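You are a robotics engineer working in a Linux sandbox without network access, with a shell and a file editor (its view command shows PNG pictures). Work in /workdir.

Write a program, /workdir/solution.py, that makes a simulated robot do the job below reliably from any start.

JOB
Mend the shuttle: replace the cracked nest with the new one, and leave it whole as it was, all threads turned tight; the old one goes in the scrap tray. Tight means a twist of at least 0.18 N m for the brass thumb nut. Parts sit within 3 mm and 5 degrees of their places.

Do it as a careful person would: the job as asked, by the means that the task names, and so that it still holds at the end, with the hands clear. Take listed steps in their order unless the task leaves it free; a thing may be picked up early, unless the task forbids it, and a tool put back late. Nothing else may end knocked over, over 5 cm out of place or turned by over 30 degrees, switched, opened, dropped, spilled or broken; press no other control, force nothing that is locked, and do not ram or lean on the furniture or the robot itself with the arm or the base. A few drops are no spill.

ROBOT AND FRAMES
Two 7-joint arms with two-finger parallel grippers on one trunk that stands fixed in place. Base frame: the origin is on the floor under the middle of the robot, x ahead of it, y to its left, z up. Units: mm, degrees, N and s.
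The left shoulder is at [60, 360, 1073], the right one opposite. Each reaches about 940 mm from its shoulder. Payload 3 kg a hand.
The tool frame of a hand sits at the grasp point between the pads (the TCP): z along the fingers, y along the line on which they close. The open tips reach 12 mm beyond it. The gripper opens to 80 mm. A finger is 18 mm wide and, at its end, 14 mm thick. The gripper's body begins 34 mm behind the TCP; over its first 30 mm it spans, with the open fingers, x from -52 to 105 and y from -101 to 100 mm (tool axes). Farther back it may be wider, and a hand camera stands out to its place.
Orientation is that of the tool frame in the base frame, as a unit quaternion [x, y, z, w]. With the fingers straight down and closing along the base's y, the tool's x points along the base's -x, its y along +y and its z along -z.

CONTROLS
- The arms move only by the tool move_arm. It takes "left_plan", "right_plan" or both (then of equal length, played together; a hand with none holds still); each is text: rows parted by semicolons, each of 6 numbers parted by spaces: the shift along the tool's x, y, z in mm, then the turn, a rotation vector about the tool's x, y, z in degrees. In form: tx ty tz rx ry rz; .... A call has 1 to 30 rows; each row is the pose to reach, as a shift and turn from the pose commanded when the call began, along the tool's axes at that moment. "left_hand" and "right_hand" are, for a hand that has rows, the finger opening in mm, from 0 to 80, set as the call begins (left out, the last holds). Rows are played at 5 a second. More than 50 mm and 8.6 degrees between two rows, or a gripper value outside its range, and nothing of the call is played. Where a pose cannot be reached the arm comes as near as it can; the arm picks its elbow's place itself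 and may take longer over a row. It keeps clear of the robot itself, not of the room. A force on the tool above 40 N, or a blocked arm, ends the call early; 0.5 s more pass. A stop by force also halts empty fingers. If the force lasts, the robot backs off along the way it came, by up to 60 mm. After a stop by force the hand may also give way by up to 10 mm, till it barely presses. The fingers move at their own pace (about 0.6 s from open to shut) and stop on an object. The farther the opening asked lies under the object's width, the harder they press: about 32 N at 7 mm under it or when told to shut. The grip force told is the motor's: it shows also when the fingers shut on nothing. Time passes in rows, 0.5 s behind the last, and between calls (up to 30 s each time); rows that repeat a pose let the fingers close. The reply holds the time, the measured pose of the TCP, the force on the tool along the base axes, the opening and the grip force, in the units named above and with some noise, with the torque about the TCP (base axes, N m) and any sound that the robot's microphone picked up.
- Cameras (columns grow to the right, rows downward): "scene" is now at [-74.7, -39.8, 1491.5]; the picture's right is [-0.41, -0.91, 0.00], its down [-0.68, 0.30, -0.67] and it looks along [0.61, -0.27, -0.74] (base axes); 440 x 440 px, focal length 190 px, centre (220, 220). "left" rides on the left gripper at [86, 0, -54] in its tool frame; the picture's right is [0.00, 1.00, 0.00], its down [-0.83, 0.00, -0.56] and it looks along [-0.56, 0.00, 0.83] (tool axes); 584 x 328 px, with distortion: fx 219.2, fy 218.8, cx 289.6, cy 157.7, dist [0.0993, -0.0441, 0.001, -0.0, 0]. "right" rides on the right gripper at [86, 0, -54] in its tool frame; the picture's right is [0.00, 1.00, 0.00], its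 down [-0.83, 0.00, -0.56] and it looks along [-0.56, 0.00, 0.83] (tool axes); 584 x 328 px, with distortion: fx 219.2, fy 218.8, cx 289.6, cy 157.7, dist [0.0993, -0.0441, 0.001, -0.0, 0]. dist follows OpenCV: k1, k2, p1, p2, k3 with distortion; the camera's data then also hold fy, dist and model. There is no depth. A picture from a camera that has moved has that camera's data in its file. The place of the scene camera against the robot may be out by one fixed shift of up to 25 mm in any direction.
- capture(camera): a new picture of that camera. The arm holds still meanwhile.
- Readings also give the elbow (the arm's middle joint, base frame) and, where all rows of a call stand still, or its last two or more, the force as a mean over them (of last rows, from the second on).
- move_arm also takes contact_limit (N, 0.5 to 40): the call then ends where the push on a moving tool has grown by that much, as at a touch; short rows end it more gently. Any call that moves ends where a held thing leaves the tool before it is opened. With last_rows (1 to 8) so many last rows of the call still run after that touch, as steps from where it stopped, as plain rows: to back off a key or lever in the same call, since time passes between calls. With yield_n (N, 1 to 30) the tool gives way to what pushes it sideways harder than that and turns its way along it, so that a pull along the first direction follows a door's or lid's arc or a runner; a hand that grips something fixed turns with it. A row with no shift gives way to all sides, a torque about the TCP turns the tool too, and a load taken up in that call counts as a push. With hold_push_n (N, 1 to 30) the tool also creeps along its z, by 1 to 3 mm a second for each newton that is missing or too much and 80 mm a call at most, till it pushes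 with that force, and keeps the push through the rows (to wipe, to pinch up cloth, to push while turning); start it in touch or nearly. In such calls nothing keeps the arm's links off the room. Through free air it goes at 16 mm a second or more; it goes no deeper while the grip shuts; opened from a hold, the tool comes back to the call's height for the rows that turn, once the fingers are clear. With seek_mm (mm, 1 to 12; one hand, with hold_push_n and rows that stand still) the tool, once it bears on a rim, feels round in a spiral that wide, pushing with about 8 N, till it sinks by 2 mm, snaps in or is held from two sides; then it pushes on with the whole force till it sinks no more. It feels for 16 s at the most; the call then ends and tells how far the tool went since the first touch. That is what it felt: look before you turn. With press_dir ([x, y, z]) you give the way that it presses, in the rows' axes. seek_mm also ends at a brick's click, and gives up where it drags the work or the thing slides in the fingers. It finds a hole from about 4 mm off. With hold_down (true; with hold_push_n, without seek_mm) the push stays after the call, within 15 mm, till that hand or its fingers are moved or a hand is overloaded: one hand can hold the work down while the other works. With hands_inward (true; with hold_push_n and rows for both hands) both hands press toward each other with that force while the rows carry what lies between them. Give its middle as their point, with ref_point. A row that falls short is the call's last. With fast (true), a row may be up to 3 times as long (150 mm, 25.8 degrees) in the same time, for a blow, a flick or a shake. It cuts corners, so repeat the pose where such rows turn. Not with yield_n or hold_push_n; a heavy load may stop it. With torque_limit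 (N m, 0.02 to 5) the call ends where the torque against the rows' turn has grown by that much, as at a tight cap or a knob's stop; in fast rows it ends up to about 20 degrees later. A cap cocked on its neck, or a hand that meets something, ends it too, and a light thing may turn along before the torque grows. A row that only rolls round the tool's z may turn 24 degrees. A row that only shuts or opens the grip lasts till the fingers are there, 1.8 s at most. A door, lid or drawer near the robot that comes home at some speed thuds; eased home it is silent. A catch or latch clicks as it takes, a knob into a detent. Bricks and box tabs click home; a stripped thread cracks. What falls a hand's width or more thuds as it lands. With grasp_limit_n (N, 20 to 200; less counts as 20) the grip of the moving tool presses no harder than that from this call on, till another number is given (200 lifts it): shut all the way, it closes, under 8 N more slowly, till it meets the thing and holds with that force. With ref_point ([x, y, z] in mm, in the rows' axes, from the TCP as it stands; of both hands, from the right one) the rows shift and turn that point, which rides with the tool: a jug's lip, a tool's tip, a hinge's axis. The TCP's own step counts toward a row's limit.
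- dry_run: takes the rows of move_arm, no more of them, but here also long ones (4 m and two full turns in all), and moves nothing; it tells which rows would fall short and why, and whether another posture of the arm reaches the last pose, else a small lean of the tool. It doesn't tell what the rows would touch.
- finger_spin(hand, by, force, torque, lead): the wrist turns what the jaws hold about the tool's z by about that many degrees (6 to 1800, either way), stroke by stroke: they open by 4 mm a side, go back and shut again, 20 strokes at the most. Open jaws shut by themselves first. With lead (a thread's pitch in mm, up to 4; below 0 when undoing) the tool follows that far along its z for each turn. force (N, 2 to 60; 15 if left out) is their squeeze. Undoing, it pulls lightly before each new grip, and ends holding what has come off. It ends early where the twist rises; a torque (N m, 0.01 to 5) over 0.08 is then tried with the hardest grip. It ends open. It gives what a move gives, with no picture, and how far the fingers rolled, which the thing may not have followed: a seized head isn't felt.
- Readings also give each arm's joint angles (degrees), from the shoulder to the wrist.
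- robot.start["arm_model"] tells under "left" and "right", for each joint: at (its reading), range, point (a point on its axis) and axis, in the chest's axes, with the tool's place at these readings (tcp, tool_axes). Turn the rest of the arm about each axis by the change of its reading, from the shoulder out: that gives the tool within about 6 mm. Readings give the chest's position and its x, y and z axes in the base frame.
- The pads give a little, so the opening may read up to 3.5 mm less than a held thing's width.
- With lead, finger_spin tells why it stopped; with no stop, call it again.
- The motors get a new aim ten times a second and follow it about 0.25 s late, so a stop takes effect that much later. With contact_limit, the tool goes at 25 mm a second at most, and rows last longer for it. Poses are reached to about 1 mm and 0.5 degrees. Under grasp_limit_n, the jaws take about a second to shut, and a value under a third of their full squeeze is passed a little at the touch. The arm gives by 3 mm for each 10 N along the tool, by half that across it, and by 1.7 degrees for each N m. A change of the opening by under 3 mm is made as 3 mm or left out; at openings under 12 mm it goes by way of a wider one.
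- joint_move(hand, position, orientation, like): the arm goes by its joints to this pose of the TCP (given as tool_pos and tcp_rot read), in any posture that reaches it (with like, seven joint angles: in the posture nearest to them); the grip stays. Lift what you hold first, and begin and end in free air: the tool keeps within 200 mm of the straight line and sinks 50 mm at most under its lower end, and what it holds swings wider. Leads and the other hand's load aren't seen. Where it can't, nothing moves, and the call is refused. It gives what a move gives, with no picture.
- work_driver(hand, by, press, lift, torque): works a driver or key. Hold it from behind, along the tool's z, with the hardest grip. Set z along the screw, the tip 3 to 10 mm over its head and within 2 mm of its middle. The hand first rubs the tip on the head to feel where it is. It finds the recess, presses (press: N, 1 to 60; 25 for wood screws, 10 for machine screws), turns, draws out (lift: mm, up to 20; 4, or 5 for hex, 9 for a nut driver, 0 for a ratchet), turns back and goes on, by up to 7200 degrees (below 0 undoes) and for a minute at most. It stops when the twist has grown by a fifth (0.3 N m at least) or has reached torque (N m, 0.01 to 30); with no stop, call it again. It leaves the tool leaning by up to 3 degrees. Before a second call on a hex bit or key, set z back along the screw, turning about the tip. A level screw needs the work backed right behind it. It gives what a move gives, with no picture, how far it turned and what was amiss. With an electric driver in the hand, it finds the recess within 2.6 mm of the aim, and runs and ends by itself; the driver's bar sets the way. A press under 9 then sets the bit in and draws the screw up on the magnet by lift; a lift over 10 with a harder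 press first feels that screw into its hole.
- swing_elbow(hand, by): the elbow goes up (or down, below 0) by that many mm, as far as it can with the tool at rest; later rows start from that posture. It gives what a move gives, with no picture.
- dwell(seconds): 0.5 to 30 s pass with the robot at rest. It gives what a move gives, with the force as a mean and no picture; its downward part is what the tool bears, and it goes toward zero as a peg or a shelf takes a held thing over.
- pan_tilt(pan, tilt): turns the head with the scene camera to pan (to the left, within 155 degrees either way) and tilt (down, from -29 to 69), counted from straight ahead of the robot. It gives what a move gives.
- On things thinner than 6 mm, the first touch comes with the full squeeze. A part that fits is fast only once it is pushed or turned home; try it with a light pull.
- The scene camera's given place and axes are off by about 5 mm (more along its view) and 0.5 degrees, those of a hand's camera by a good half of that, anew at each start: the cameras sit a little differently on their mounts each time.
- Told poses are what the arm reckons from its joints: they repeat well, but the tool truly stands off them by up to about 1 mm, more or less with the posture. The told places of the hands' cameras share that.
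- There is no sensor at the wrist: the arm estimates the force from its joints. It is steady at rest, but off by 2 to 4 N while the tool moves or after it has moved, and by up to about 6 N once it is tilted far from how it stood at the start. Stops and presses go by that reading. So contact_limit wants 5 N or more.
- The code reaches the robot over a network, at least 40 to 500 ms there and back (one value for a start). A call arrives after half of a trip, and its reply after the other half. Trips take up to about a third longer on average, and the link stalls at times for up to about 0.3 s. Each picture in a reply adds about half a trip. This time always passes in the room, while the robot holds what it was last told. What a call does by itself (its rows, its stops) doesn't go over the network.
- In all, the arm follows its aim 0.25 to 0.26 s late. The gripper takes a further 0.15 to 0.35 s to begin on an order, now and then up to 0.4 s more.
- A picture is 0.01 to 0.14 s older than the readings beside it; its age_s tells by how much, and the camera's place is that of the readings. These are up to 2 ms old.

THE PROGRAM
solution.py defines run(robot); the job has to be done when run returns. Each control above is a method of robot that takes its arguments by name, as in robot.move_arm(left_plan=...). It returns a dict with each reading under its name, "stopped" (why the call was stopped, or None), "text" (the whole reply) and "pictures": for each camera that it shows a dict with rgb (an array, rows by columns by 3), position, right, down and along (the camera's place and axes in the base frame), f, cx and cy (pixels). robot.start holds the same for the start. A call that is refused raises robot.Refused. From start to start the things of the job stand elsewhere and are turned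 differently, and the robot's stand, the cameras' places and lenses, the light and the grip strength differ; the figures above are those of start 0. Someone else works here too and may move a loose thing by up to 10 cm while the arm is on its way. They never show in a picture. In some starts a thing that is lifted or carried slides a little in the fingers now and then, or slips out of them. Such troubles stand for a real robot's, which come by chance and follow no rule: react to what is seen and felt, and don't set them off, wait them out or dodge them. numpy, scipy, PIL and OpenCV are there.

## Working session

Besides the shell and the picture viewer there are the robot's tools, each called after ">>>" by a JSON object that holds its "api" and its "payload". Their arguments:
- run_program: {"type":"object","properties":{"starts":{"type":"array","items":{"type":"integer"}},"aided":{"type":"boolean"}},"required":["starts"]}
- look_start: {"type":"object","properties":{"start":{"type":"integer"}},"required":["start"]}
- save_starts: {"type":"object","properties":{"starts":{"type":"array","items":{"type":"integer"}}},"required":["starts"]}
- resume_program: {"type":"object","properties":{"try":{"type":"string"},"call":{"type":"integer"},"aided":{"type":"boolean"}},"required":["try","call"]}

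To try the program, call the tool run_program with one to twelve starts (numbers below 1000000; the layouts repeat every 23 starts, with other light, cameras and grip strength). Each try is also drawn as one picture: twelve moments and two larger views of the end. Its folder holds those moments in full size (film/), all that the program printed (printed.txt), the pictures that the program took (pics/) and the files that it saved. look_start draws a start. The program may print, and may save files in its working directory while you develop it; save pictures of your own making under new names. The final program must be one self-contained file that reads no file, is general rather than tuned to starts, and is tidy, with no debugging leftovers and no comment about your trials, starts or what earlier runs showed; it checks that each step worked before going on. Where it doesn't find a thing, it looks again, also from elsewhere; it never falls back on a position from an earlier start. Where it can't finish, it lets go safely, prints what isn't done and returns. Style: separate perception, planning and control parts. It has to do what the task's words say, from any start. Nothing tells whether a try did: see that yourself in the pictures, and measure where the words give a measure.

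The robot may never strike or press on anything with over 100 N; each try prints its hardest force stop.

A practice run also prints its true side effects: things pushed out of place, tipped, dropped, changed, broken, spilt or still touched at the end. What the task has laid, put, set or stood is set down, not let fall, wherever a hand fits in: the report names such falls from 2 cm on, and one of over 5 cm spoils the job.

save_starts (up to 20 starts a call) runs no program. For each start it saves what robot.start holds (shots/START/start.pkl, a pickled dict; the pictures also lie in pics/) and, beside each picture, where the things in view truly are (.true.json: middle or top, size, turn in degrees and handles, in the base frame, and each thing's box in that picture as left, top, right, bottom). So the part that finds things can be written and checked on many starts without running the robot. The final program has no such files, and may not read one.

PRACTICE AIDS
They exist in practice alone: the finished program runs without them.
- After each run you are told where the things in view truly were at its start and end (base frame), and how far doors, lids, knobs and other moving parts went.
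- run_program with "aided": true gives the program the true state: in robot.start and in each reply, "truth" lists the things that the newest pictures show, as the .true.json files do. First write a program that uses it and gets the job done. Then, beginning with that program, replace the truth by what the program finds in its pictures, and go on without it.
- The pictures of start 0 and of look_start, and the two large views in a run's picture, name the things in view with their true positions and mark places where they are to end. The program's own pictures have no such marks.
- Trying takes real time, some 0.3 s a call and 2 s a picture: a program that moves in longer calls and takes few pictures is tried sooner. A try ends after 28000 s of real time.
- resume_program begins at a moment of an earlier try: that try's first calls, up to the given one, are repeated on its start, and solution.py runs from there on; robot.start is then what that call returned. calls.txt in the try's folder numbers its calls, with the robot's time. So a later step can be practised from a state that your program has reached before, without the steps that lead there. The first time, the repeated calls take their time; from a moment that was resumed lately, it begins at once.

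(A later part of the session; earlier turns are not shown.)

```bash
cd /workdir && cat dev/src/70_arm.py dev/src/80_job.py
```

```text
# =============================================================================
# Control: one arm
# =============================================================================

class Arm:
    """Moves an arm through poses in the base frame; `aim` is the pose that it was last told to hold."""

    ROWS = 20

    def __init__(self, robot, side):
        self.robot, self.side, self.reply = robot, side, robot.start
        self.aim = self.pose
        self.camera_offsets = []

    def read(self, name):
        return np.array(self.reply[f'{self.side}_{name}'], float)

    @property
    def pose(self):
        return frame(self.read('tool_pos'), Rotation.from_quat(self.read('tcp_rot')).as_matrix().T)

    @property
    def yaw(self):
        return tool_angles(self.aim)[0]

    @property
    def width(self):
        return float(self.read('width'))

    def _call(self, control, **arguments):
        try:
            self.reply = getattr(self.robot, control)(**arguments)
        except self.robot.Refused as refusal:
            raise Trouble(f'{control} was refused: {refusal}') from refusal
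        return self.reply['stopped']

    def _send(self, rows, opening, limits):
        """Play rows in one call, and work out where that leaves the aim; gives why the call stopped, if it did."""
        arguments = {f'{self.side}_plan': '; '.join(' '.join(f'{value:.3f}' for value in row) for row in rows)}
        if opening is not None:
            arguments[f'{self.side}_hand'] = float(opening)
        told = self.aim @ nudge(rows[-1])
        stopped = self._call('move_arm', **arguments, **limits)
        miss = self._row(told, self.pose)
        if stopped or 'hold_push_n' in limits:
            self.aim = self.pose
            return stopped
        strayed = np.linalg.norm(miss[:3]) > 5 or np.linalg.norm(miss[3:]) > 4
        self.aim = self.pose if strayed or 'out of reach' in self.reply['text'] else told @ nudge(0.4 * miss)
        if strayed:
            raise Trouble('the arm fell short of its aim')
        return None

    @staticmethod
    def _row(start, pose):
        step = inverse(start) @ pose
        return np.r_[step[:3, 3], Rotation.from_matrix(step[:3, :3]).as_rotvec(degrees=True)]

    def play(self, poses, opening=None, **limits):
        """Move through the poses; gives why the arm stopped early, or None."""
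        for first in range(0, len(poses), self.ROWS):
            stopped = self._send([self._row(self.aim, pose) for pose in poses[first:first + self.ROWS]],
                                 None if first else opening, limits)
            if stopped:
                return stopped
        return None

    def roll(self, degrees, pace=24.0, lead=0.0, opening=None, **limits):
        """Roll about the tool's z, clockwise seen from behind, going forward by the lead for each turn."""
        count = max(1, int(np.ceil(abs(degrees) / pace)))
        angles = np.linspace(0, degrees, count + 1)[opening is None:]
        return self._send([np.array([0, 0, lead * angle / 360, 0, 0, angle]) for angle in angles], opening, limits)

    def set_fingers(self, opening):
        return self._send([np.zeros(6)], opening, {})

    def change_posture(self, joints):
        stopped = self._call('joint_move', hand=self.side, position=self.aim[:3, 3].tolist(), like=joints.tolist(),
                             orientation=Rotation.from_matrix(self.aim[:3, :3]).as_quat().tolist())
        if stopped:
            self.aim = self.pose
        return stopped

    def view(self, camera):
        picture = self.robot.capture(camera=self.side)['pictures'][self.side]
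        tool = frame(picture['position'], [picture[axis] for axis in ('right', 'down', 'along')]) @ inverse(CAMERA_SEAT)
        self.camera_offsets.append(self.pose[:3, 3] - tool[:3, 3])
        return View(picture, shift(*np.mean(self.camera_offsets, axis=0)) @ tool, self.width, camera)


# =============================================================================
# Control: looking, picking up and setting down
# =============================================================================

HOVER = 55.0

# Tool poses from the arm's shoulder that overlook the bench, and where the idle hand waits.
LOOKOUTS = [tool_pose((580, 190, -70)), tool_pose((580, -10, -70)), tool_pose((680, 90, -120), lean=10),
            tool_pose((520, 330, -40), 25), tool_pose((460, 40, 0), lean=10)]
WAITING = tool_pose((420, -60, -23))

# Places, counted from the shuttle, that are looked at in turn for a missing part.
SEARCH_ROUND = [(-60, 0), (-60, -160), (-40, 200), (100, -90), (100, 120)]


class Worker:
    """The right arm, with what it knows of the scene. Each skill checks its outcome and raises Trouble."""

    def __init__(self, robot):
        self.arm, self.chain = Arm(robot, 'right'), Chain(robot.start, 'right')
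        self.scene = Scene()
        self.planner = Planner(self.chain, self.scene)

    # ----- moving

    def checked(self, stopped, touch_expected=False):
        """Pass on why a call stopped, unless the held part is gone or the arm met something unforeseen."""
        name = self.scene.held
        if name and (self.arm.width < 8 or 'left the tool' in (stopped or '')):
            self.scene.lose(name, self.arm.pose[:3, 3])
            raise Trouble(f'the {name} slipped out of the fingers')
        if stopped and not touch_expected:
            raise Trouble(stopped)
        return stopped

    def move(self, poses, opening=None, **limits):
        self.checked(self.arm.play(poses, opening, **limits))

    def feel(self, poses, force):
        """Move till something bears with this force; gives whether it did."""
        return bool(self.checked(self.arm.play(poses, contact_limit=force), touch_expected=True))

    def travel(self, goal, opening=None, then=()):
        """Go to a pose by a clear route, in a posture that also suits the poses that follow."""
        self.loosen()
        corners = self.planner.route(self.arm.aim, goal, max(self.arm.width, opening or 0))
        if corners is None:
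            raise Trouble('there is no clear way for the hand')
        path = []
        for a, b in itertools.pairwise(corners):
            if not np.allclose(a, b):
                path += [a] + glide(a, b, 22 if self.scene.held else 45)
        if distance(self.arm.aim, corners[0]) > 2:
            self.move(glide(self.arm.aim, corners[0], 22))
        posture = self.chain.posture_for(self.arm.read('joint angles'), corners[0], [*path, *then], self.scene.room)
        if posture is not None:
            self.checked(self.arm.change_posture(posture))
        self.move(path[1:] + [goal], opening)

    def line_up(self, tool, opening=None):
        """Bring the tool exactly to a pose close by."""
        for _ in range(4):
            self.move(glide(self.arm.aim, tool), opening)
            if distance(self.arm.pose, tool) < 0.4 and angle_between(self.arm.pose, tool) < 0.5:
                return

    def rise(self, height):
        start = self.arm.pose
        self.move(glide(start, above(start, height)), contact_limit=15)

    def loosen(self):
        """Open the fingers a little if they press on something that is not to be carried."""
        if not self.scene.held and self.arm.read('grasp_force') > 5:
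            self.checked(self.arm.set_fingers(min(self.arm.width + PLAY, OPEN)))

    def shut(self, width, tool=None):
        """Close the fingers, at a pose close by if one is given, on something of this width."""
        self.move([self.arm.aim if tool is None else tool] * 2, 0)
        for _ in range(3):
            if self.arm.read('grasp_force') < 12 or self.arm.width > width + 2:
                self.checked(self.arm.set_fingers(0))
        if not min(width, NUT_WIDTH) - 4 < self.arm.width < width + 2:
            raise Trouble(f'the fingers shut to {self.arm.width:.0f} mm, not on something of {width:.0f} mm')

    # ----- looking

    def glance(self):
        view = self.arm.view(self.scene.camera)
        self.scene.observe(view)
        return view

    def look(self):
        """Take a picture; no part may go missing in it."""
        missing = set(self.scene.missing)
        view = self.glance()
        for name in self.scene.missing.keys() - missing:
            raise Trouble(f'the {name} is not where it was')
        return view

    def survey(self):
        """Find the shuttle from above the bench, then measure it and map the room from closer by."""
        scene, views, shuttle = self.scene, [], None
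        for lookout in LOOKOUTS:
            self.move(glide(self.arm.aim, shift(*self.chain.shoulder) @ lookout), OPEN)
            views.append(self.arm.view(scene.camera))
            if len(views) == 2:
                seat_camera(views, scene.camera)
            if len(views) >= 3 and (shuttle := find_shuttle(views[-3:], AS_FOUND.values())) is not None:
                break
        else:
            raise Trouble('the shuttle cannot be found')
        for offset, yaw in (((0, 0, 130), 0), ((-20, 10, 150), 60)):
            self.move(glide(self.arm.aim, tool_pose(shuttle[:3, 3] + offset, yaw)))
            views.append(self.arm.view(scene.camera))
        scene.set_up(views, shuttle)
        while scene.missing:
            views.append(self.hunt(next(iter(scene.missing))))
        scene.map_room(views)

    def hunt(self, name):
        """Look for a missing part, first where it was last seen and then all over the mat; gives the last view."""
        scene, examined = self.scene, []
        places = [(scene.missing[name], 150, 2)] + [(scene.shuttle.at + (x, y, 0), 200, 3) for x, y in SEARCH_ROUND]
        for place, height, sides in places:
            for tool in itertools.islice(self.planner.viewpoints(place, height), sides):
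                self.travel(tool, None if scene.held else OPEN)
                view = self.glance()
                if name not in scene.missing:
                    return view
                search = scene.search(name, [view])
                hint, grade = best_of([search.anywhere(), search.anywhere(free=True)])
                if grade > POSSIBLE and sum(np.linalg.norm(hint.at - other) < 30 for other in examined) < 2:
                    examined.append(hint.at)
                    if self.examine(name, hint.at):
                        return view
        raise Trouble(f'the {name} cannot be found')

    def examine(self, name, place):
        """Look closely from several sides at what may be a missing part; gives whether it is."""
        views = []
        for tool in itertools.islice(self.planner.viewpoints(place, 100 if name in NUTS else 130), 3):
            self.travel(tool)
            views.append(self.glance())
            if name not in self.scene.missing:
                return True
        return bool(views) and self.scene.identify(name, views, place)

    # ----- picking up

    def ways_to_bench(self, name):
        planner, near = self.planner, self.arm.aim
        return [planner.on_bench(name, near), planner.on_bench(name, near, upright=False), planner.anyhow(name, near)]

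    def fetch(self, name, goals):
        """Get a part into the hand so that it can reach a goal, if need be by setting it down elsewhere first."""
        for _ in range(5):
            if not self.scene.held:
                self.pick_up(name, goals)
            if self.planner.release(name, self.scene.hold, self.arm.width, goals) is not None:
                return
            self.set_aside()
        raise Trouble(f'the {name} cannot be taken the right way')

    def pick_up(self, name, goals=None):
        scene = self.scene
        choices = ([goals] if goals else []) + self.ways_to_bench(name)
        for attempt in range(5):
            grasp = next(filter(None, (self.planner.grasp(name, choice, self.arm.yaw) for choice in choices)), None)
            if grasp is None:
                self.push_free(name)
                continue
            hover = above(grasp.tool, HOVER)
            if attempt and distance(hover, self.arm.aim) < 15 and angle_between(hover, self.arm.aim) < 20:
                break
            self.travel(hover, grasp.opening, [grasp.tool])
            self.look()
        else:
            raise Trouble(f'the {name} does not stay in its place')

        expected = scene.parts[name].pose
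        self.move(glide(self.arm.aim, hover), grasp.opening)
        if self.feel(glide(hover, grasp.tool), 8):
            self.planner.blocked.append(grasp.tool)
            raise Trouble(f'the hand met something on its way down to the {name}')
        self.look()
        if distance(scene.parts[name].pose, expected) > 4:
            raise Trouble(f'the {name} has moved')
        self.shut(grasp.width)
        scene.take(name, grasp.hold)
        self.rise(HOVER)
        self.look()

    def push_free(self, name):
        """Push a part that the fingers cannot get round to where there is more room, and find it there."""
        push = self.planner.push(name)
        if push is None:
            self.scene.lose(name, self.scene.parts[name].at)
            raise Trouble(f'there seems to be no room to grasp the {name}')
        start, end = push
        self.travel(above(start, HOVER), 0, push)
        self.look()
        self.move(glide(self.arm.aim, start), contact_limit=8)
        self.scene.lose(name, (self.scene.parts[name].pose + end - start)[:3, 3])
        self.feel(glide(start, end), 15)
        self.move(glide(self.arm.aim, start, 4)[:1])
        self.rise(HOVER)
        self.hunt(name)

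    # ----- setting down

    def carry_over(self, goals, height, then=lambda tool: [tool]):
        """Bring the held part over a goal and see how it sits in the fingers; gives the tool pose for letting go."""
        name = self.scene.held
        for attempt in range(5):
            tool = self.planner.release(name, self.scene.hold, self.arm.width, goals)
            if tool is None:
                raise Trouble(f'the {name} cannot be set down as it is held')
            hover = above(tool, height)
            if attempt and distance(hover, self.arm.aim) < 4 and angle_between(hover, self.arm.aim) < 4:
                return tool
            self.travel(hover, then=then(tool))
            self.look()
        raise Trouble(f'the {name} does not stay still in the fingers')

    def touch_down(self, tool):
        """Lower the held part to about this pose till it bears; gives how far above the pose that was."""
        gentle = [above(tool, z) for z in np.arange(6, -17, -1.5) if tool[2, 3] + z < self.arm.aim[2, 3]]
        if not self.feel(glide(self.arm.aim, gentle[0]) + gentle[1:], 6):
            raise Trouble(f'nothing bears the {self.scene.held}')
        return self.arm.pose[2, 3] - tool[2, 3]

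    def let_go(self, tool, mounted=False):
        self.scene.put(tool @ self.scene.hold, mounted)
        self.loosen()
        self.rise(HOVER)

    def set_down(self, goals, container=None):
        tool = self.carry_over(goals, 48)
        self.move(glide(self.arm.aim, above(tool, 48)))
        if self.touch_down(tool) > 10:
            if container:
                self.scene.lose(container, tool[:3, 3])
            raise Trouble(f'something is under the {self.scene.held}')
        self.let_go(tool)
        self.look()

    def set_aside(self):
        """Set the held part down on the mat, upright if the hold allows it."""
        name = self.scene.held
        for goals in self.ways_to_bench(name):
            if self.planner.release(name, self.scene.hold, self.arm.width, goals) is not None:
                return self.set_down(goals)
        return self.lay_down()

    def lay_down(self):
        """Lower the held part straight down onto whatever is there, and let it go."""
        start, name = self.arm.aim, self.scene.held
        depth = start[2, 3] - self.scene.room.bench
        self.feel([above(start, -z) for z in np.arange(2, depth, 2)], 6)
        self.let_go(self.arm.pose)
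        self.scene.lose(name, start[:3, 3])

    def back_off(self):
        """After trouble: let go of whatever is fast, and rise clear of the things on the bench."""
        scene, start = self.scene, self.arm.pose
        height = scene.room.bench + 80 - start[2, 3]
        if scene.held and height > 0 and self.feel([above(start, z) for z in np.arange(2, height + 2, 2)], 12):
            name = scene.held
            scene.put(self.arm.pose @ scene.hold, mounted=name in NUTS)
            if name not in NUTS or apart(scene.parts[name].pose, scene.seat(name)) > 5:
                scene.lose(name, start[:3, 3])
        self.loosen()
        if not scene.held and height > 0:
            self.rise(height)


# =============================================================================
# Control: the job
# =============================================================================

TIGHT = 0.18    # N m
TRIES = 8


class Mending(Worker):
    """Takes the steps that the state of the scene calls for, so that one that fails is simply taken again."""

    def __init__(self, robot):
        super().__init__(robot)
        self.tight = set()
        self.inspected = False

    # ----- nuts

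    def reach_nut(self, name, yaw, sweep):
        """Bring the open fingers round a nut on its stud; gives the place for the TCP."""
        def place():
            return self.scene.parts[name].at + [0, 0, RISE + 0.3]

        if np.linalg.norm(self.arm.aim[:3, 3] - place()) > 8:
            self.travel(tool_pose(place() + [0, 0, 40], yaw), NUT_WIDTH + PLAY + 5,
                        glide(tool_pose(place(), yaw), tool_pose(place(), yaw + sweep)))
            self.gauge(name, self.look())
            self.line_up(tool_pose(place() + [0, 0, 40], yaw))
            self.move([tool_pose(place(), yaw)], contact_limit=8)
        return place()

    def gauge(self, name, view):
        """How far a part on the studs is above its seat, as a view shows it."""
        height = self.scene.gauge(name, view)
        if height is None:
            self.scene.lose(name, self.scene.seat(name)[:3, 3])
            raise Trouble(f'the {name} is not on the shuttle')
        return height

    def turn_nut(self, name, place, start, end, **manner):
        """Grip a nut anew at one yaw and turn it to another; `place` follows it. Gives whether it held back."""
        if abs(self.arm.yaw - start) > 2 or self.arm.read('grasp_force') > 5:
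            self.checked(self.arm.roll(self.arm.yaw - start, opening=NUT_WIDTH + PLAY))
        self.shut(NUT_WIDTH, tool_pose(place, start))
        self.centre(place)
        stopped = self.checked(self.arm.roll(start - end, lead=PITCH, **manner), 'torque_limit' in manner)
        self.centre(place)
        place[2] = self.scene.screw(name, start - self.arm.yaw) + RISE + 0.3
        return bool(stopped)

    def centre(self, place):
        """The jaws pull the hand onto the nut's axis along the line on which they close."""
        closing = self.arm.pose[:2, 1]
        place[:2] += closing * ((self.arm.pose[:2, 3] - place[:2]) @ closing)

    @staticmethod
    def strokes(sweep):
        """More strokes of this many degrees than the whole thread needs."""
        return int((THREAD + 3) / PITCH * 360 / sweep)

    def comes_free(self):
        """Pull lightly at the held nut."""
        start = self.arm.pose
        fast = self.feel([above(start, z) for z in range(1, 9)], 6)
        if fast:
            self.move([start])
        return not fast

    def unscrew(self, name):
        scene = self.scene
        low, high = self.planner.stroke(name)
        place = self.reach_nut(name, low, high - low)
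        for _ in range(self.strokes(high - low)):
            self.turn_nut(name, place, low, high)
            nut = scene.parts[name].pose
            if nut[2, 3] - scene.seat(name)[2, 3] > THREAD - 1.5:
                scene.take(name, shift(z=RISE) @ turn('y', 180))
                if self.comes_free():
                    self.rise(10)
                    self.look()
                    return self.set_aside()
                scene.put(nut, mounted=True)
        raise Trouble(f'the {name} does not come off')

    def park(self, name):
        if not self.scene.held:
            self.pick_up(name)
        self.set_aside()

    def start_thread(self, name):
        scene, goals = self.scene, self.planner.on_thread(name)
        low, high = self.planner.stroke(name)

        def stroke(tool):
            return [spun(tool, -angle, (tool @ scene.hold)[:3, 3]) for angle in range(8, high - low + 1, 8)]

        self.fetch(name, goals)
        for attempt in range(3):
            tool = self.carry_over(goals, 12, stroke)
            self.line_up(above(tool, 10))
            self.touch_down(tool)
            if attempt:
                self.seek()
            self.move(stroke(self.arm.aim), hold_push_n=5)
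            if not self.comes_free():
                scene.put(above(scene.seat(name), THREAD), mounted=True)
                scene.screw(name, high - low)
                return
        raise Trouble(f'the {name} does not take the thread')

    def seek(self):
        """Feel round for the studs' holes."""
        self.checked(self.arm.play([self.arm.aim] * 2, hold_push_n=8, seek_mm=4), touch_expected=True)

    def tighten(self, name):
        scene = self.scene
        low, high = self.planner.stroke(name)
        place = self.reach_nut(name, high, low - high)
        for _ in range(self.strokes(high - low)):
            held_back = self.turn_nut(name, place, high, low, torque_limit=0.3)
            down = scene.parts[name].at[2] - scene.seat(name)[2, 3] < 0.1
            if (held_back or down) and self.nip_up(name, place, low, high):
                break
        else:
            raise Trouble(f'the {name} does not get tight')
        self.loosen()
        self.rise(45)
        if self.gauge(name, self.glance()) > 2:
            raise Trouble(f'the {name} is tight but not down on the nest')
        self.tight.add(name)

    def nip_up(self, name, place, low, high):
        """Turn a nut on till the pads slide on it, then try it slowly; gives whether it twice bore the twist asked."""
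        start = min(high, (low + high) / 2 + 48)
        for _ in range(2):
            self.turn_nut(name, place, start, max(low, start - 96), torque_limit=3 * TIGHT)
            if not self.turn_nut(name, place, start, start - 12, pace=1.5, torque_limit=1.15 * TIGHT):
                return False
        return True

    # ----- nests

    def scrap(self, name):
        self.fetch(name, self.planner.in_tray)
        self.set_down(self.planner.in_tray, container='tray')
        if not self.scene.in_tray(name):
            raise Trouble(f'the {name} is not in the tray')

    def fit(self, name):
        self.fetch(name, self.planner.on_studs)
        for height in (26, 8):
            tool = self.carry_over(self.planner.on_studs, STUD_TOP - PLATE_TOP + height)
        self.line_up(above(tool, STUD_TOP - PLATE_TOP + 6))
        if self.touch_down(tool) > 2.5:
            self.seek()
            if self.touch_down(above(self.arm.aim, tool[2, 3] - self.arm.aim[2, 3])) > 2.5:
                raise Trouble(f'the {name} does not go down over the studs')
        self.let_go(tool, mounted=True)
        if self.gauge(name, self.glance()) > 2:
            self.scene.lose(name, tool[:3, 3])
            raise Trouble(f'the {name} is not down on the plate')

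    # ----- the whole

    def inspect(self, _):
        """A last look at the tray and at the shuttle."""
        for place, height in ((self.scene.parts['tray'].at, 150), (self.scene.seat('new nest')[:3, 3], 120)):
            for tool in itertools.islice(self.planner.viewpoints(place, height), 1):
                self.travel(tool, OPEN)
            view = self.look()
        for name in ('new nest', *NUTS):
            if self.gauge(name, view) > 2:
                self.tight.discard(name)
        self.inspected = True

    def due_steps(self):
        """The steps that can be taken now, each with the part that it is about, the most pressing first."""
        scene = self.scene
        nuts = sorted((nut for nut in NUTS if nut not in scene.missing), key=lambda nut: nut != scene.held)
        yield from ((self.hunt, name) for name in scene.missing)
        if 'new nest' not in scene.mounted:
            for nut in nuts:
                if nut in scene.mounted:
                    yield self.unscrew, nut
                elif nut == scene.held or scene.in_the_way(nut):
                    yield self.park, nut
            if scene.mounted & set(NUTS):
                return
        if not scene.in_tray('old nest') and not {'old nest', 'tray'} & set(scene.missing):
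            yield self.scrap, 'old nest'
        if 'new nest' in scene.mounted:
            yield from ((self.tighten if nut in scene.mounted else self.start_thread, nut)
                        for nut in sorted(nuts, key=lambda nut: nut not in scene.mounted) if nut not in self.tight)
        elif 'old nest' not in scene.mounted and 'new nest' not in scene.missing:
            yield self.fit, 'new nest'
        if not self.inspected and not self.undone():
            yield self.inspect, None

    def work(self):
        """Take the due steps; one that keeps failing waits till another one has worked."""
        self.survey()
        failures = collections.Counter()
        for _ in range(100):
            steps = [due for due in self.due_steps() if failures[due] < TRIES]
            if not steps:
                return
            (step, name), reply = steps[0], self.arm.reply
            try:
                regrip = failures[step, name] in range(2, TRIES, 2)
                if self.scene.held and step != self.hunt and (self.scene.held != name or regrip):
                    self.set_aside()
                step(name)
                if step != self.hunt:
                    failures.clear()
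            except Trouble as trouble:
                print(f'Trouble: {trouble}')
                idle = self.arm.reply is reply and not self.scene.held
                failures[step, name] += TRIES // 2 if idle or step == self.hunt else 1
                with contextlib.suppress(Trouble):
                    self.back_off()

    def withdraw(self):
        """Set down what is still held, and take the hand away."""
        if self.scene.room:
            for put_away in (self.set_aside, self.set_aside, self.lay_down):
                with contextlib.suppress(Trouble):
                    self.back_off()
                    if self.scene.held:
                        put_away()
            self.travel(shift(*self.chain.shoulder) @ LOOKOUTS[0], OPEN)

    def undone(self):
        done = {'the old nest is not in the scrap tray': self.scene.in_tray('old nest'),
                'the new nest is not on the shuttle': 'new nest' in self.scene.mounted,
                **{f'the {nut} is not tight on the new nest': nut in self.tight for nut in NUTS}}
        return [text for text, is_done in done.items() if not is_done]


def clear_left_arm(robot):
    arm = Arm(robot, 'left')
    arm.play(glide(arm.aim, shift(*Chain(robot.start, 'left').shoulder) @ WAITING))


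def run(robot):
    job = Mending(robot)
    for stage in (functools.partial(clear_left_arm, robot), job.work, job.withdraw):
        try:
            stage()
        except Exception as trouble:    # whatever went wrong, the hand still has to let go and withdraw
            print(f'Stopped: {trouble}')
    undone = job.undone()
    print('Not done: ' + '; '.join(undone) if undone else 'The shuttle is mended.')
```

```bash
cd /workdir && cat dev/src/40_find.py; cat dev/shot.py; cat dev/lg.sh
```

```text
# =============================================================================
# Perception: finding the shuttle and the loose parts
# =============================================================================

def finger_model(views, error):
    return [(view, view.eye(error), finger.moved(view.tool), [])
            for view in views for finger in fingers_at(view.opening, FINGER_MARKS)]


def seat_camera(views, camera):
    """Find where the camera truly sits on the hand, from the open fingers in its pictures."""
    def error(p):
        return np.r_[p[:3], 0, 0, p[3]]

    fits = [fit_edges(lambda p: finger_model(views, error(p)), [x, y, z, 0], [3, 3, 4, 0.3], (5, 3, 2))
            for x in (-2.5, 0, 2.5) for y in (-2.5, 0, 2.5) for z in (-5, -1, 3)]
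    camera.error = error(max(fits, key=lambda fit: fit[1])[0])


def shuttle_model(views, pose, seated, error=None, hiders=()):
    """The shuttle and the parts seated on it (things in its frame), for fit_edges."""
    parts = [Thing(SHUTTLE, pose)] + [part.moved(pose) for part in seated]
    return [(view, view.eye(error), part, [*view.cover, *hiders, *(other for other in parts if other is not part)])
            for view in views for part in parts]


def slid(pose, change):
    """A pose shifted along the base's axes and turned about its own vertical."""
    return shift(*change[:3]) @ pose @ turn('z', change[3])


def fit_shuttle(views, pose, seated, hiders=(), spread=(1.0, 1.0, 0.7, 0.3), reaches=(3.0, 2.0, 1.5)):
    change, share = fit_edges(lambda p: shuttle_model(views, slid(pose, p), seated, None, hiders),
                              np.zeros(4), spread, reaches)
    return slid(pose, change), share


def fit_shuttle_and_camera(views, pose, seated, camera):
    """Refine the shuttle's pose and the camera's seat together."""
    fit, share = fit_edges(
        lambda p: shuttle_model(views, slid(pose, p[6:]), seated, p[:6]) + finger_model(views, p[:6]),
        np.r_[camera.error, np.zeros(4)], [2, 2, 2, 0.3, 0.3, 0.3, 4, 4, 4, 2], (4.0, 3.0, 2.0, 1.5, 1.5))
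    camera.error = fit[:6]
    return slid(pose, fit[6:]), share


def brass_points(views):
    """Places where brass-coloured patches of two views meet."""
    points = []
    for one, other in itertools.combinations(views, 2):
        a, b = one.eye()[:3, 3], other.eye()[:3, 3]
        for u, v in itertools.product(*(view.rays(blobs(view.colours['brass'], 25, 14)) for view in (one, other))):
            s, t = np.linalg.lstsq(np.c_[u, -v], b - a, rcond=None)[0]
            if 80 < min(s, t) and max(s, t) < 900 and np.linalg.norm(a + s * u - b - t * v) < 7:
                points.append((a + s * u + b + t * v) / 2)
    return points


def find_shuttle(views, seated):
    """The shuttle's pose, from two level brass nuts on an olive nest; None if the views do not show it."""
    def olive(pose):
        top = carry(pose @ NEST_SEAT, list(itertools.product((-20, -8, 8, 20), (-14, 14), [NEST_DROP])))
        return sum(view.look_up(view.colours['olive'], view.project(top)).sum() for view in views)

    guesses = [shift(*(a + b) / 2) @ turn('z', heading(b - a)) @ shift(z=-NUT_SEATS[0][2, 3] - 2)
               for a, b in itertools.combinations(brass_points(views), 2)
               if abs(np.linalg.norm(b - a) - np.ptp(STUDS)) < 8 and abs(a[2] - b[2]) < 10]
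    fits = [fit_shuttle(views, guess @ turn('z', end), seated, (), (5, 5, 8, 4), (5.0, 4.0, 3.0, 2.0, 1.5))
            for guess in sorted(guesses, key=olive, reverse=True)[:3] for end in (0, 180)]
    pose, share = max(fits, key=lambda fit: fit[1], default=(None, 0))
    return pose if share > 0.45 else None


Sighting = collections.namedtuple('Sighting', 'thing grade')
SURE, LIKELY, POSSIBLE = 0.8, 0.66, 0.45


def best_of(sightings):
    return max(sightings, key=lambda sighting: sighting.grade, default=Sighting(None, 0.0))


class Search:
    """Looks for a part in some views, by its colour and its edges, among other things that are known."""

    def __init__(self, kind, views, others, room):
        self.kind, self.views, self.others, self.room = kind, views, others, room
        alike = [other for other in others if kind.shape is NUT and other.shape is NUT]
        self.votes = []
        for view in views:
            blind = ~view.framed | view.outline(view.cover + alike, 1)
            known, mat = view.outline(others, 1), view.colours['mat']
            shine = view.colours['glare'] & ~mat & (kind.colour == 'brass')
            self.votes.append(np.select([blind, view.colours[kind.colour], known, shine, mat],
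                                        [0.0, 1.0, -0.1, 0.1, -1.0], -0.3).astype(np.float32))

    def tally(self, pose):
        """How well the part's colour fills its outline at this pose."""
        patches = [view.patch([Thing(self.kind.shape, pose)]) for view in self.views]
        return sum((votes[window] * mask).sum() for votes, (window, mask) in zip(self.votes, patches))

    def visible(self, thing, view):
        """Pixels in which the view should show the part, and how much of it is in sight."""
        pixels = view.showing(carry(thing.pose, thing.shape.core), self.others)
        return pixels, len(pixels) / len(thing.shape.core)

    def climb(self, pose, axes, steps=(8.0, 4.0, 2.0, 1.0)):
        """Shift and turn the part till its colour fills it best; axes are rows of a shift and a turn."""
        best = self.tally(pose)
        for step in steps:
            for _ in range(8):
                poses = [self.changed(pose, sign * step * axis) for axis in axes for sign in (-1, 1)]
                tallies = [self.tally(other) for other in poses]
                if max(tallies) <= best + 1:
                    break
                pose, best = poses[int(np.argmax(tallies))], max(tallies)
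        return pose

    @staticmethod
    def changed(pose, change):
        return shift(*pose[:3, 3]) @ nudge(change) @ shift(*-pose[:3, 3]) @ pose

    def settle(self, pose, axes, spread):
        """Fit the part's edges from this pose, and grade the result from 0 to 1."""
        def placed(p):
            return Thing(self.kind.shape, self.changed(pose, p @ axes))

        fit, share = fit_edges(lambda p: [(view, view.eye(), placed(p), view.cover + self.others)
                                          for view in self.views], np.zeros(len(axes)), spread)
        thing = placed(fit)
        return Sighting(thing, np.sqrt(share * self.colour_grade(thing)))

    def colour_grade(self, thing):
        """High where the views show the part's colour at its place."""
        own = np.concatenate([view.look_up(votes > 0, self.visible(thing, view)[0])
                              for view, votes in zip(self.views, self.votes)])
        return min(own.mean() / 0.7, 1.0) if len(own) > 0.2 * len(thing.shape.core) else 0.0

    def in_sight(self, thing):
        return max(self.visible(thing, view)[1] for view in self.views)

    def refine(self, pose, free=False):
        """The best sighting near a pose: with the part lying as it does, or free to tilt and rise."""
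        axes = np.diag([1.0, 1, 1, 2, 2, 2])
        fitted, spread = (axes, [3, 3, 3, 4, 4, 4]) if free else (axes[[0, 1, 2, 5]], [3, 3, 0.7, 2])
        starts = [pose]
        climbed = self.climb(pose, axes if free else axes[[0, 1, 5]])
        if distance(climbed, pose) < 6 or self.in_sight(Thing(self.kind.shape, climbed)) > 0.6:
            starts.append(climbed)
        thing, grade = best_of(self.settle(start, fitted, spread) for start in starts)
        return Sighting(thing.moved(shift(z=0 if free else pose[2, 3] - thing.at[2])), grade)

    def faced(self, nest):
        """A nest with its pocket on the face that shows a dark one; the outline does not tell top from bottom."""
        def shades(points):
            return np.concatenate([view.smooth.sum(2)[v, u] for view in self.views
                                   for u, v in [view.showing(points, [nest, *self.others]).round().astype(int).T]])

        for pose, other in itertools.permutations([nest.pose, nest.pose @ turn('x', 180)]):
            inside, outside = shades(carry(pose, IN_POCKET)), shades(carry(pose, ROUND_POCKET))
            if min(len(inside), len(outside)) > 5:
                return Thing(NEST, pose if np.percentile(inside, 25) < 0.6 * np.median(outside) else other)
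        return nest

    def footings(self, pixel, height, free):
        """Where a part may stand whose middle, so high above its foot, shows at the pixel."""
        for level in self.room.bench + FLOORS:
            for x, y, _ in self.views[-1].onto_level(pixel, level + height):
                below, above = np.min([other.gap([[x, y, level - 2], [x, y, level + 2]]) for other in self.others], 0)
                if free or (level == self.room.bench or below < 0) and above > 0:
                    yield shift(x, y, level)

    def anywhere(self, free=False, near=None):
        """The best sighting, standing on something level or (free) on or against anything, maybe near a place."""
        shape, found = self.kind.shape, []
        for rest, pixel in itertools.product(self.kind.rests, blobs(self.votes[-1] == 1, 40)):
            places = [place for place in self.footings(pixel, 0.6 * Thing(shape, rest).highest(), free)
                      if self.room.bears(Thing(shape, place @ rest))
                      and (near is None or np.linalg.norm(place[:2, 3] - near[:2]) < 70)]
            poses = [place @ turn('z', yaw) @ rest for place in places for yaw in self.kind.yaws]
            for pose in sorted(poses, key=self.tally)[-self.kind.guesses:]:
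                if self.colour_grade(Thing(shape, pose)) > 0.45:
                    thing, grade = self.refine(pose, free)
                    thing = self.faced(thing) if shape is NEST else thing
                    if self.in_sight(thing) > 0.6:
                        found.append(Sighting(thing, grade * (1 if tilt_of(thing.pose) < 20 else 0.96)))
        return best_of(found)

    def in_hand(self, pose):
        """The sighting of a held part, which may have slid and turned between the pads."""
        tool = self.views[-1].tool
        x, y, z = tool[:3, :3].T
        axes = np.array([np.r_[x, 0, 0, 0], np.r_[z, 0, 0, 0], np.r_[0, 0, 0, 2 * y],
                         np.r_[y, 0, 0, 0], np.r_[0, 0, 0, 2 * x], np.r_[0, 0, 0, 2 * z]])
        square = shift(*y * ((tool[:3, 3] - pose[:3, 3]) @ y)) @ squared(pose, y)
        slid = [self.changed(square, np.array(change) @ axes[:3])
                for change in itertools.product(range(-9, 10, 3), range(-3, 13, 3), range(-15, 16, 3))]
        starts = [pose, square, self.climb(square, axes[:3], (4.0, 2.0, 1.0)), *sorted(slid, key=self.tally)[-16:]]
        fits = [self.settle(start, axes, [3, 3, 3, 0.3, 0.3, 0.3]) for start in starts]
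        return max(fits, key=lambda fit: self.evidence(fit) * (1.1 if fit is fits[0] else 1))

    def evidence(self, sighting):
        """A good fit of many edges counts for more than a better one of a few."""
        edges = sum(len(view.trace(sighting.thing, view.eye(), view.cover, 1)[0]) for view in self.views)
        return (sighting.grade - POSSIBLE) * edges
exec(open('/workdir/dev/load.py').read())
import json
def shots(run):
    d=pickle.load(open(f'/workdir/runs/{run}/shots.pkl','rb'))
    fs=sorted(glob.glob(f'/workdir/runs/{run}/pics/*_right.json'))
    room=Room.__new__(Room); room.__dict__=dict(d['room']); room.gaps=room.gaps.astype(np.float32)
    return d,fs,room
_C={}
def shot(run,n,before=False):
    """scene (after or before picture n) and its view"""
    if run not in _C: _C[run]=shots(run)
    d,fs,room=_C[run]
    k=[s['n'] for s in d['shots']].index(n); s=d['shots'][k]; q=d['shots'][k-1] if before else s
    best=None
    eye=(s['tool']@CAMERA_SEAT)
    cands=[(np.linalg.norm(np.array(json.load(open(f))['position'])-eye[:3,3]),f) for f in fs]
    near=[f for e,f in cands if e<1.0]
    f=near[0] if len(near)==1 else fs[len(fs)-len(d['shots'])+k] if fs[len(fs)-len(d['shots'])+k] in near else min(cands)[1]
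    j=json.load(open(f)); j['rgb']=cv2.imread(f[:-5]+'.png')[:,:,::-1]
    sc=Scene(); sc.camera.error,sc.camera.cast=s['error'],s['cast']; sc.room=room
    sc.shuttle=Thing(SHUTTLE,q['shuttle']); sc.parts={m:Thing(KINDS[m].shape,p) for m,p in q['parts'].items()}
    sc.mounted,sc.held,sc.hold,sc.missing=set(q['mounted']),q['held'],q['hold'],dict(q['missing'])
    return sc,View(j,s['tool'],s['opening'],sc.camera)
def planner(run,sc):
    d,_,room=_C[run]
    if not hasattr(room,'grid'):
        room.grid=room.origin + room.CELL * np.moveaxis(np.indices((115, 160, 56)), 0, -1)
    return Planner(Chain(d['start'],'right'),sc)
def show(run,ns,out='tmp/m0.png',cols=2,S=2,scale=.7):
    ims=[]
    for n in ns:
        sc,v=shot(run,n); th=list(sc.parts.values())+([Thing(KINDS[sc.held].shape,v.tool@sc.hold)] if sc.held else [])
        ims.append(draw(v,th,S=S))
    mont(ims,out,cols=cols,scale=scale,rot=False)
#!/bin/bash
# usage: lg.sh run from to [width]
awk -v a=$2 -v b=$3 '{n=substr($2,2)+0} n>=a && n<=b' /workdir/runs/$1/log.txt | sed -E 's/ +/ /g; s/j3,4 \[[^]]*\] ey [-0-9.]+//; s/\([0-9.]+s\)//; s/stopped in row ([0-9]+) \(right hand\):/STOP r\1/; s/; the commanded.*//; s/ERR tray \[[^]]*\]//; s/move_ plan=/m/' | cut -c1-${4:-190}
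```

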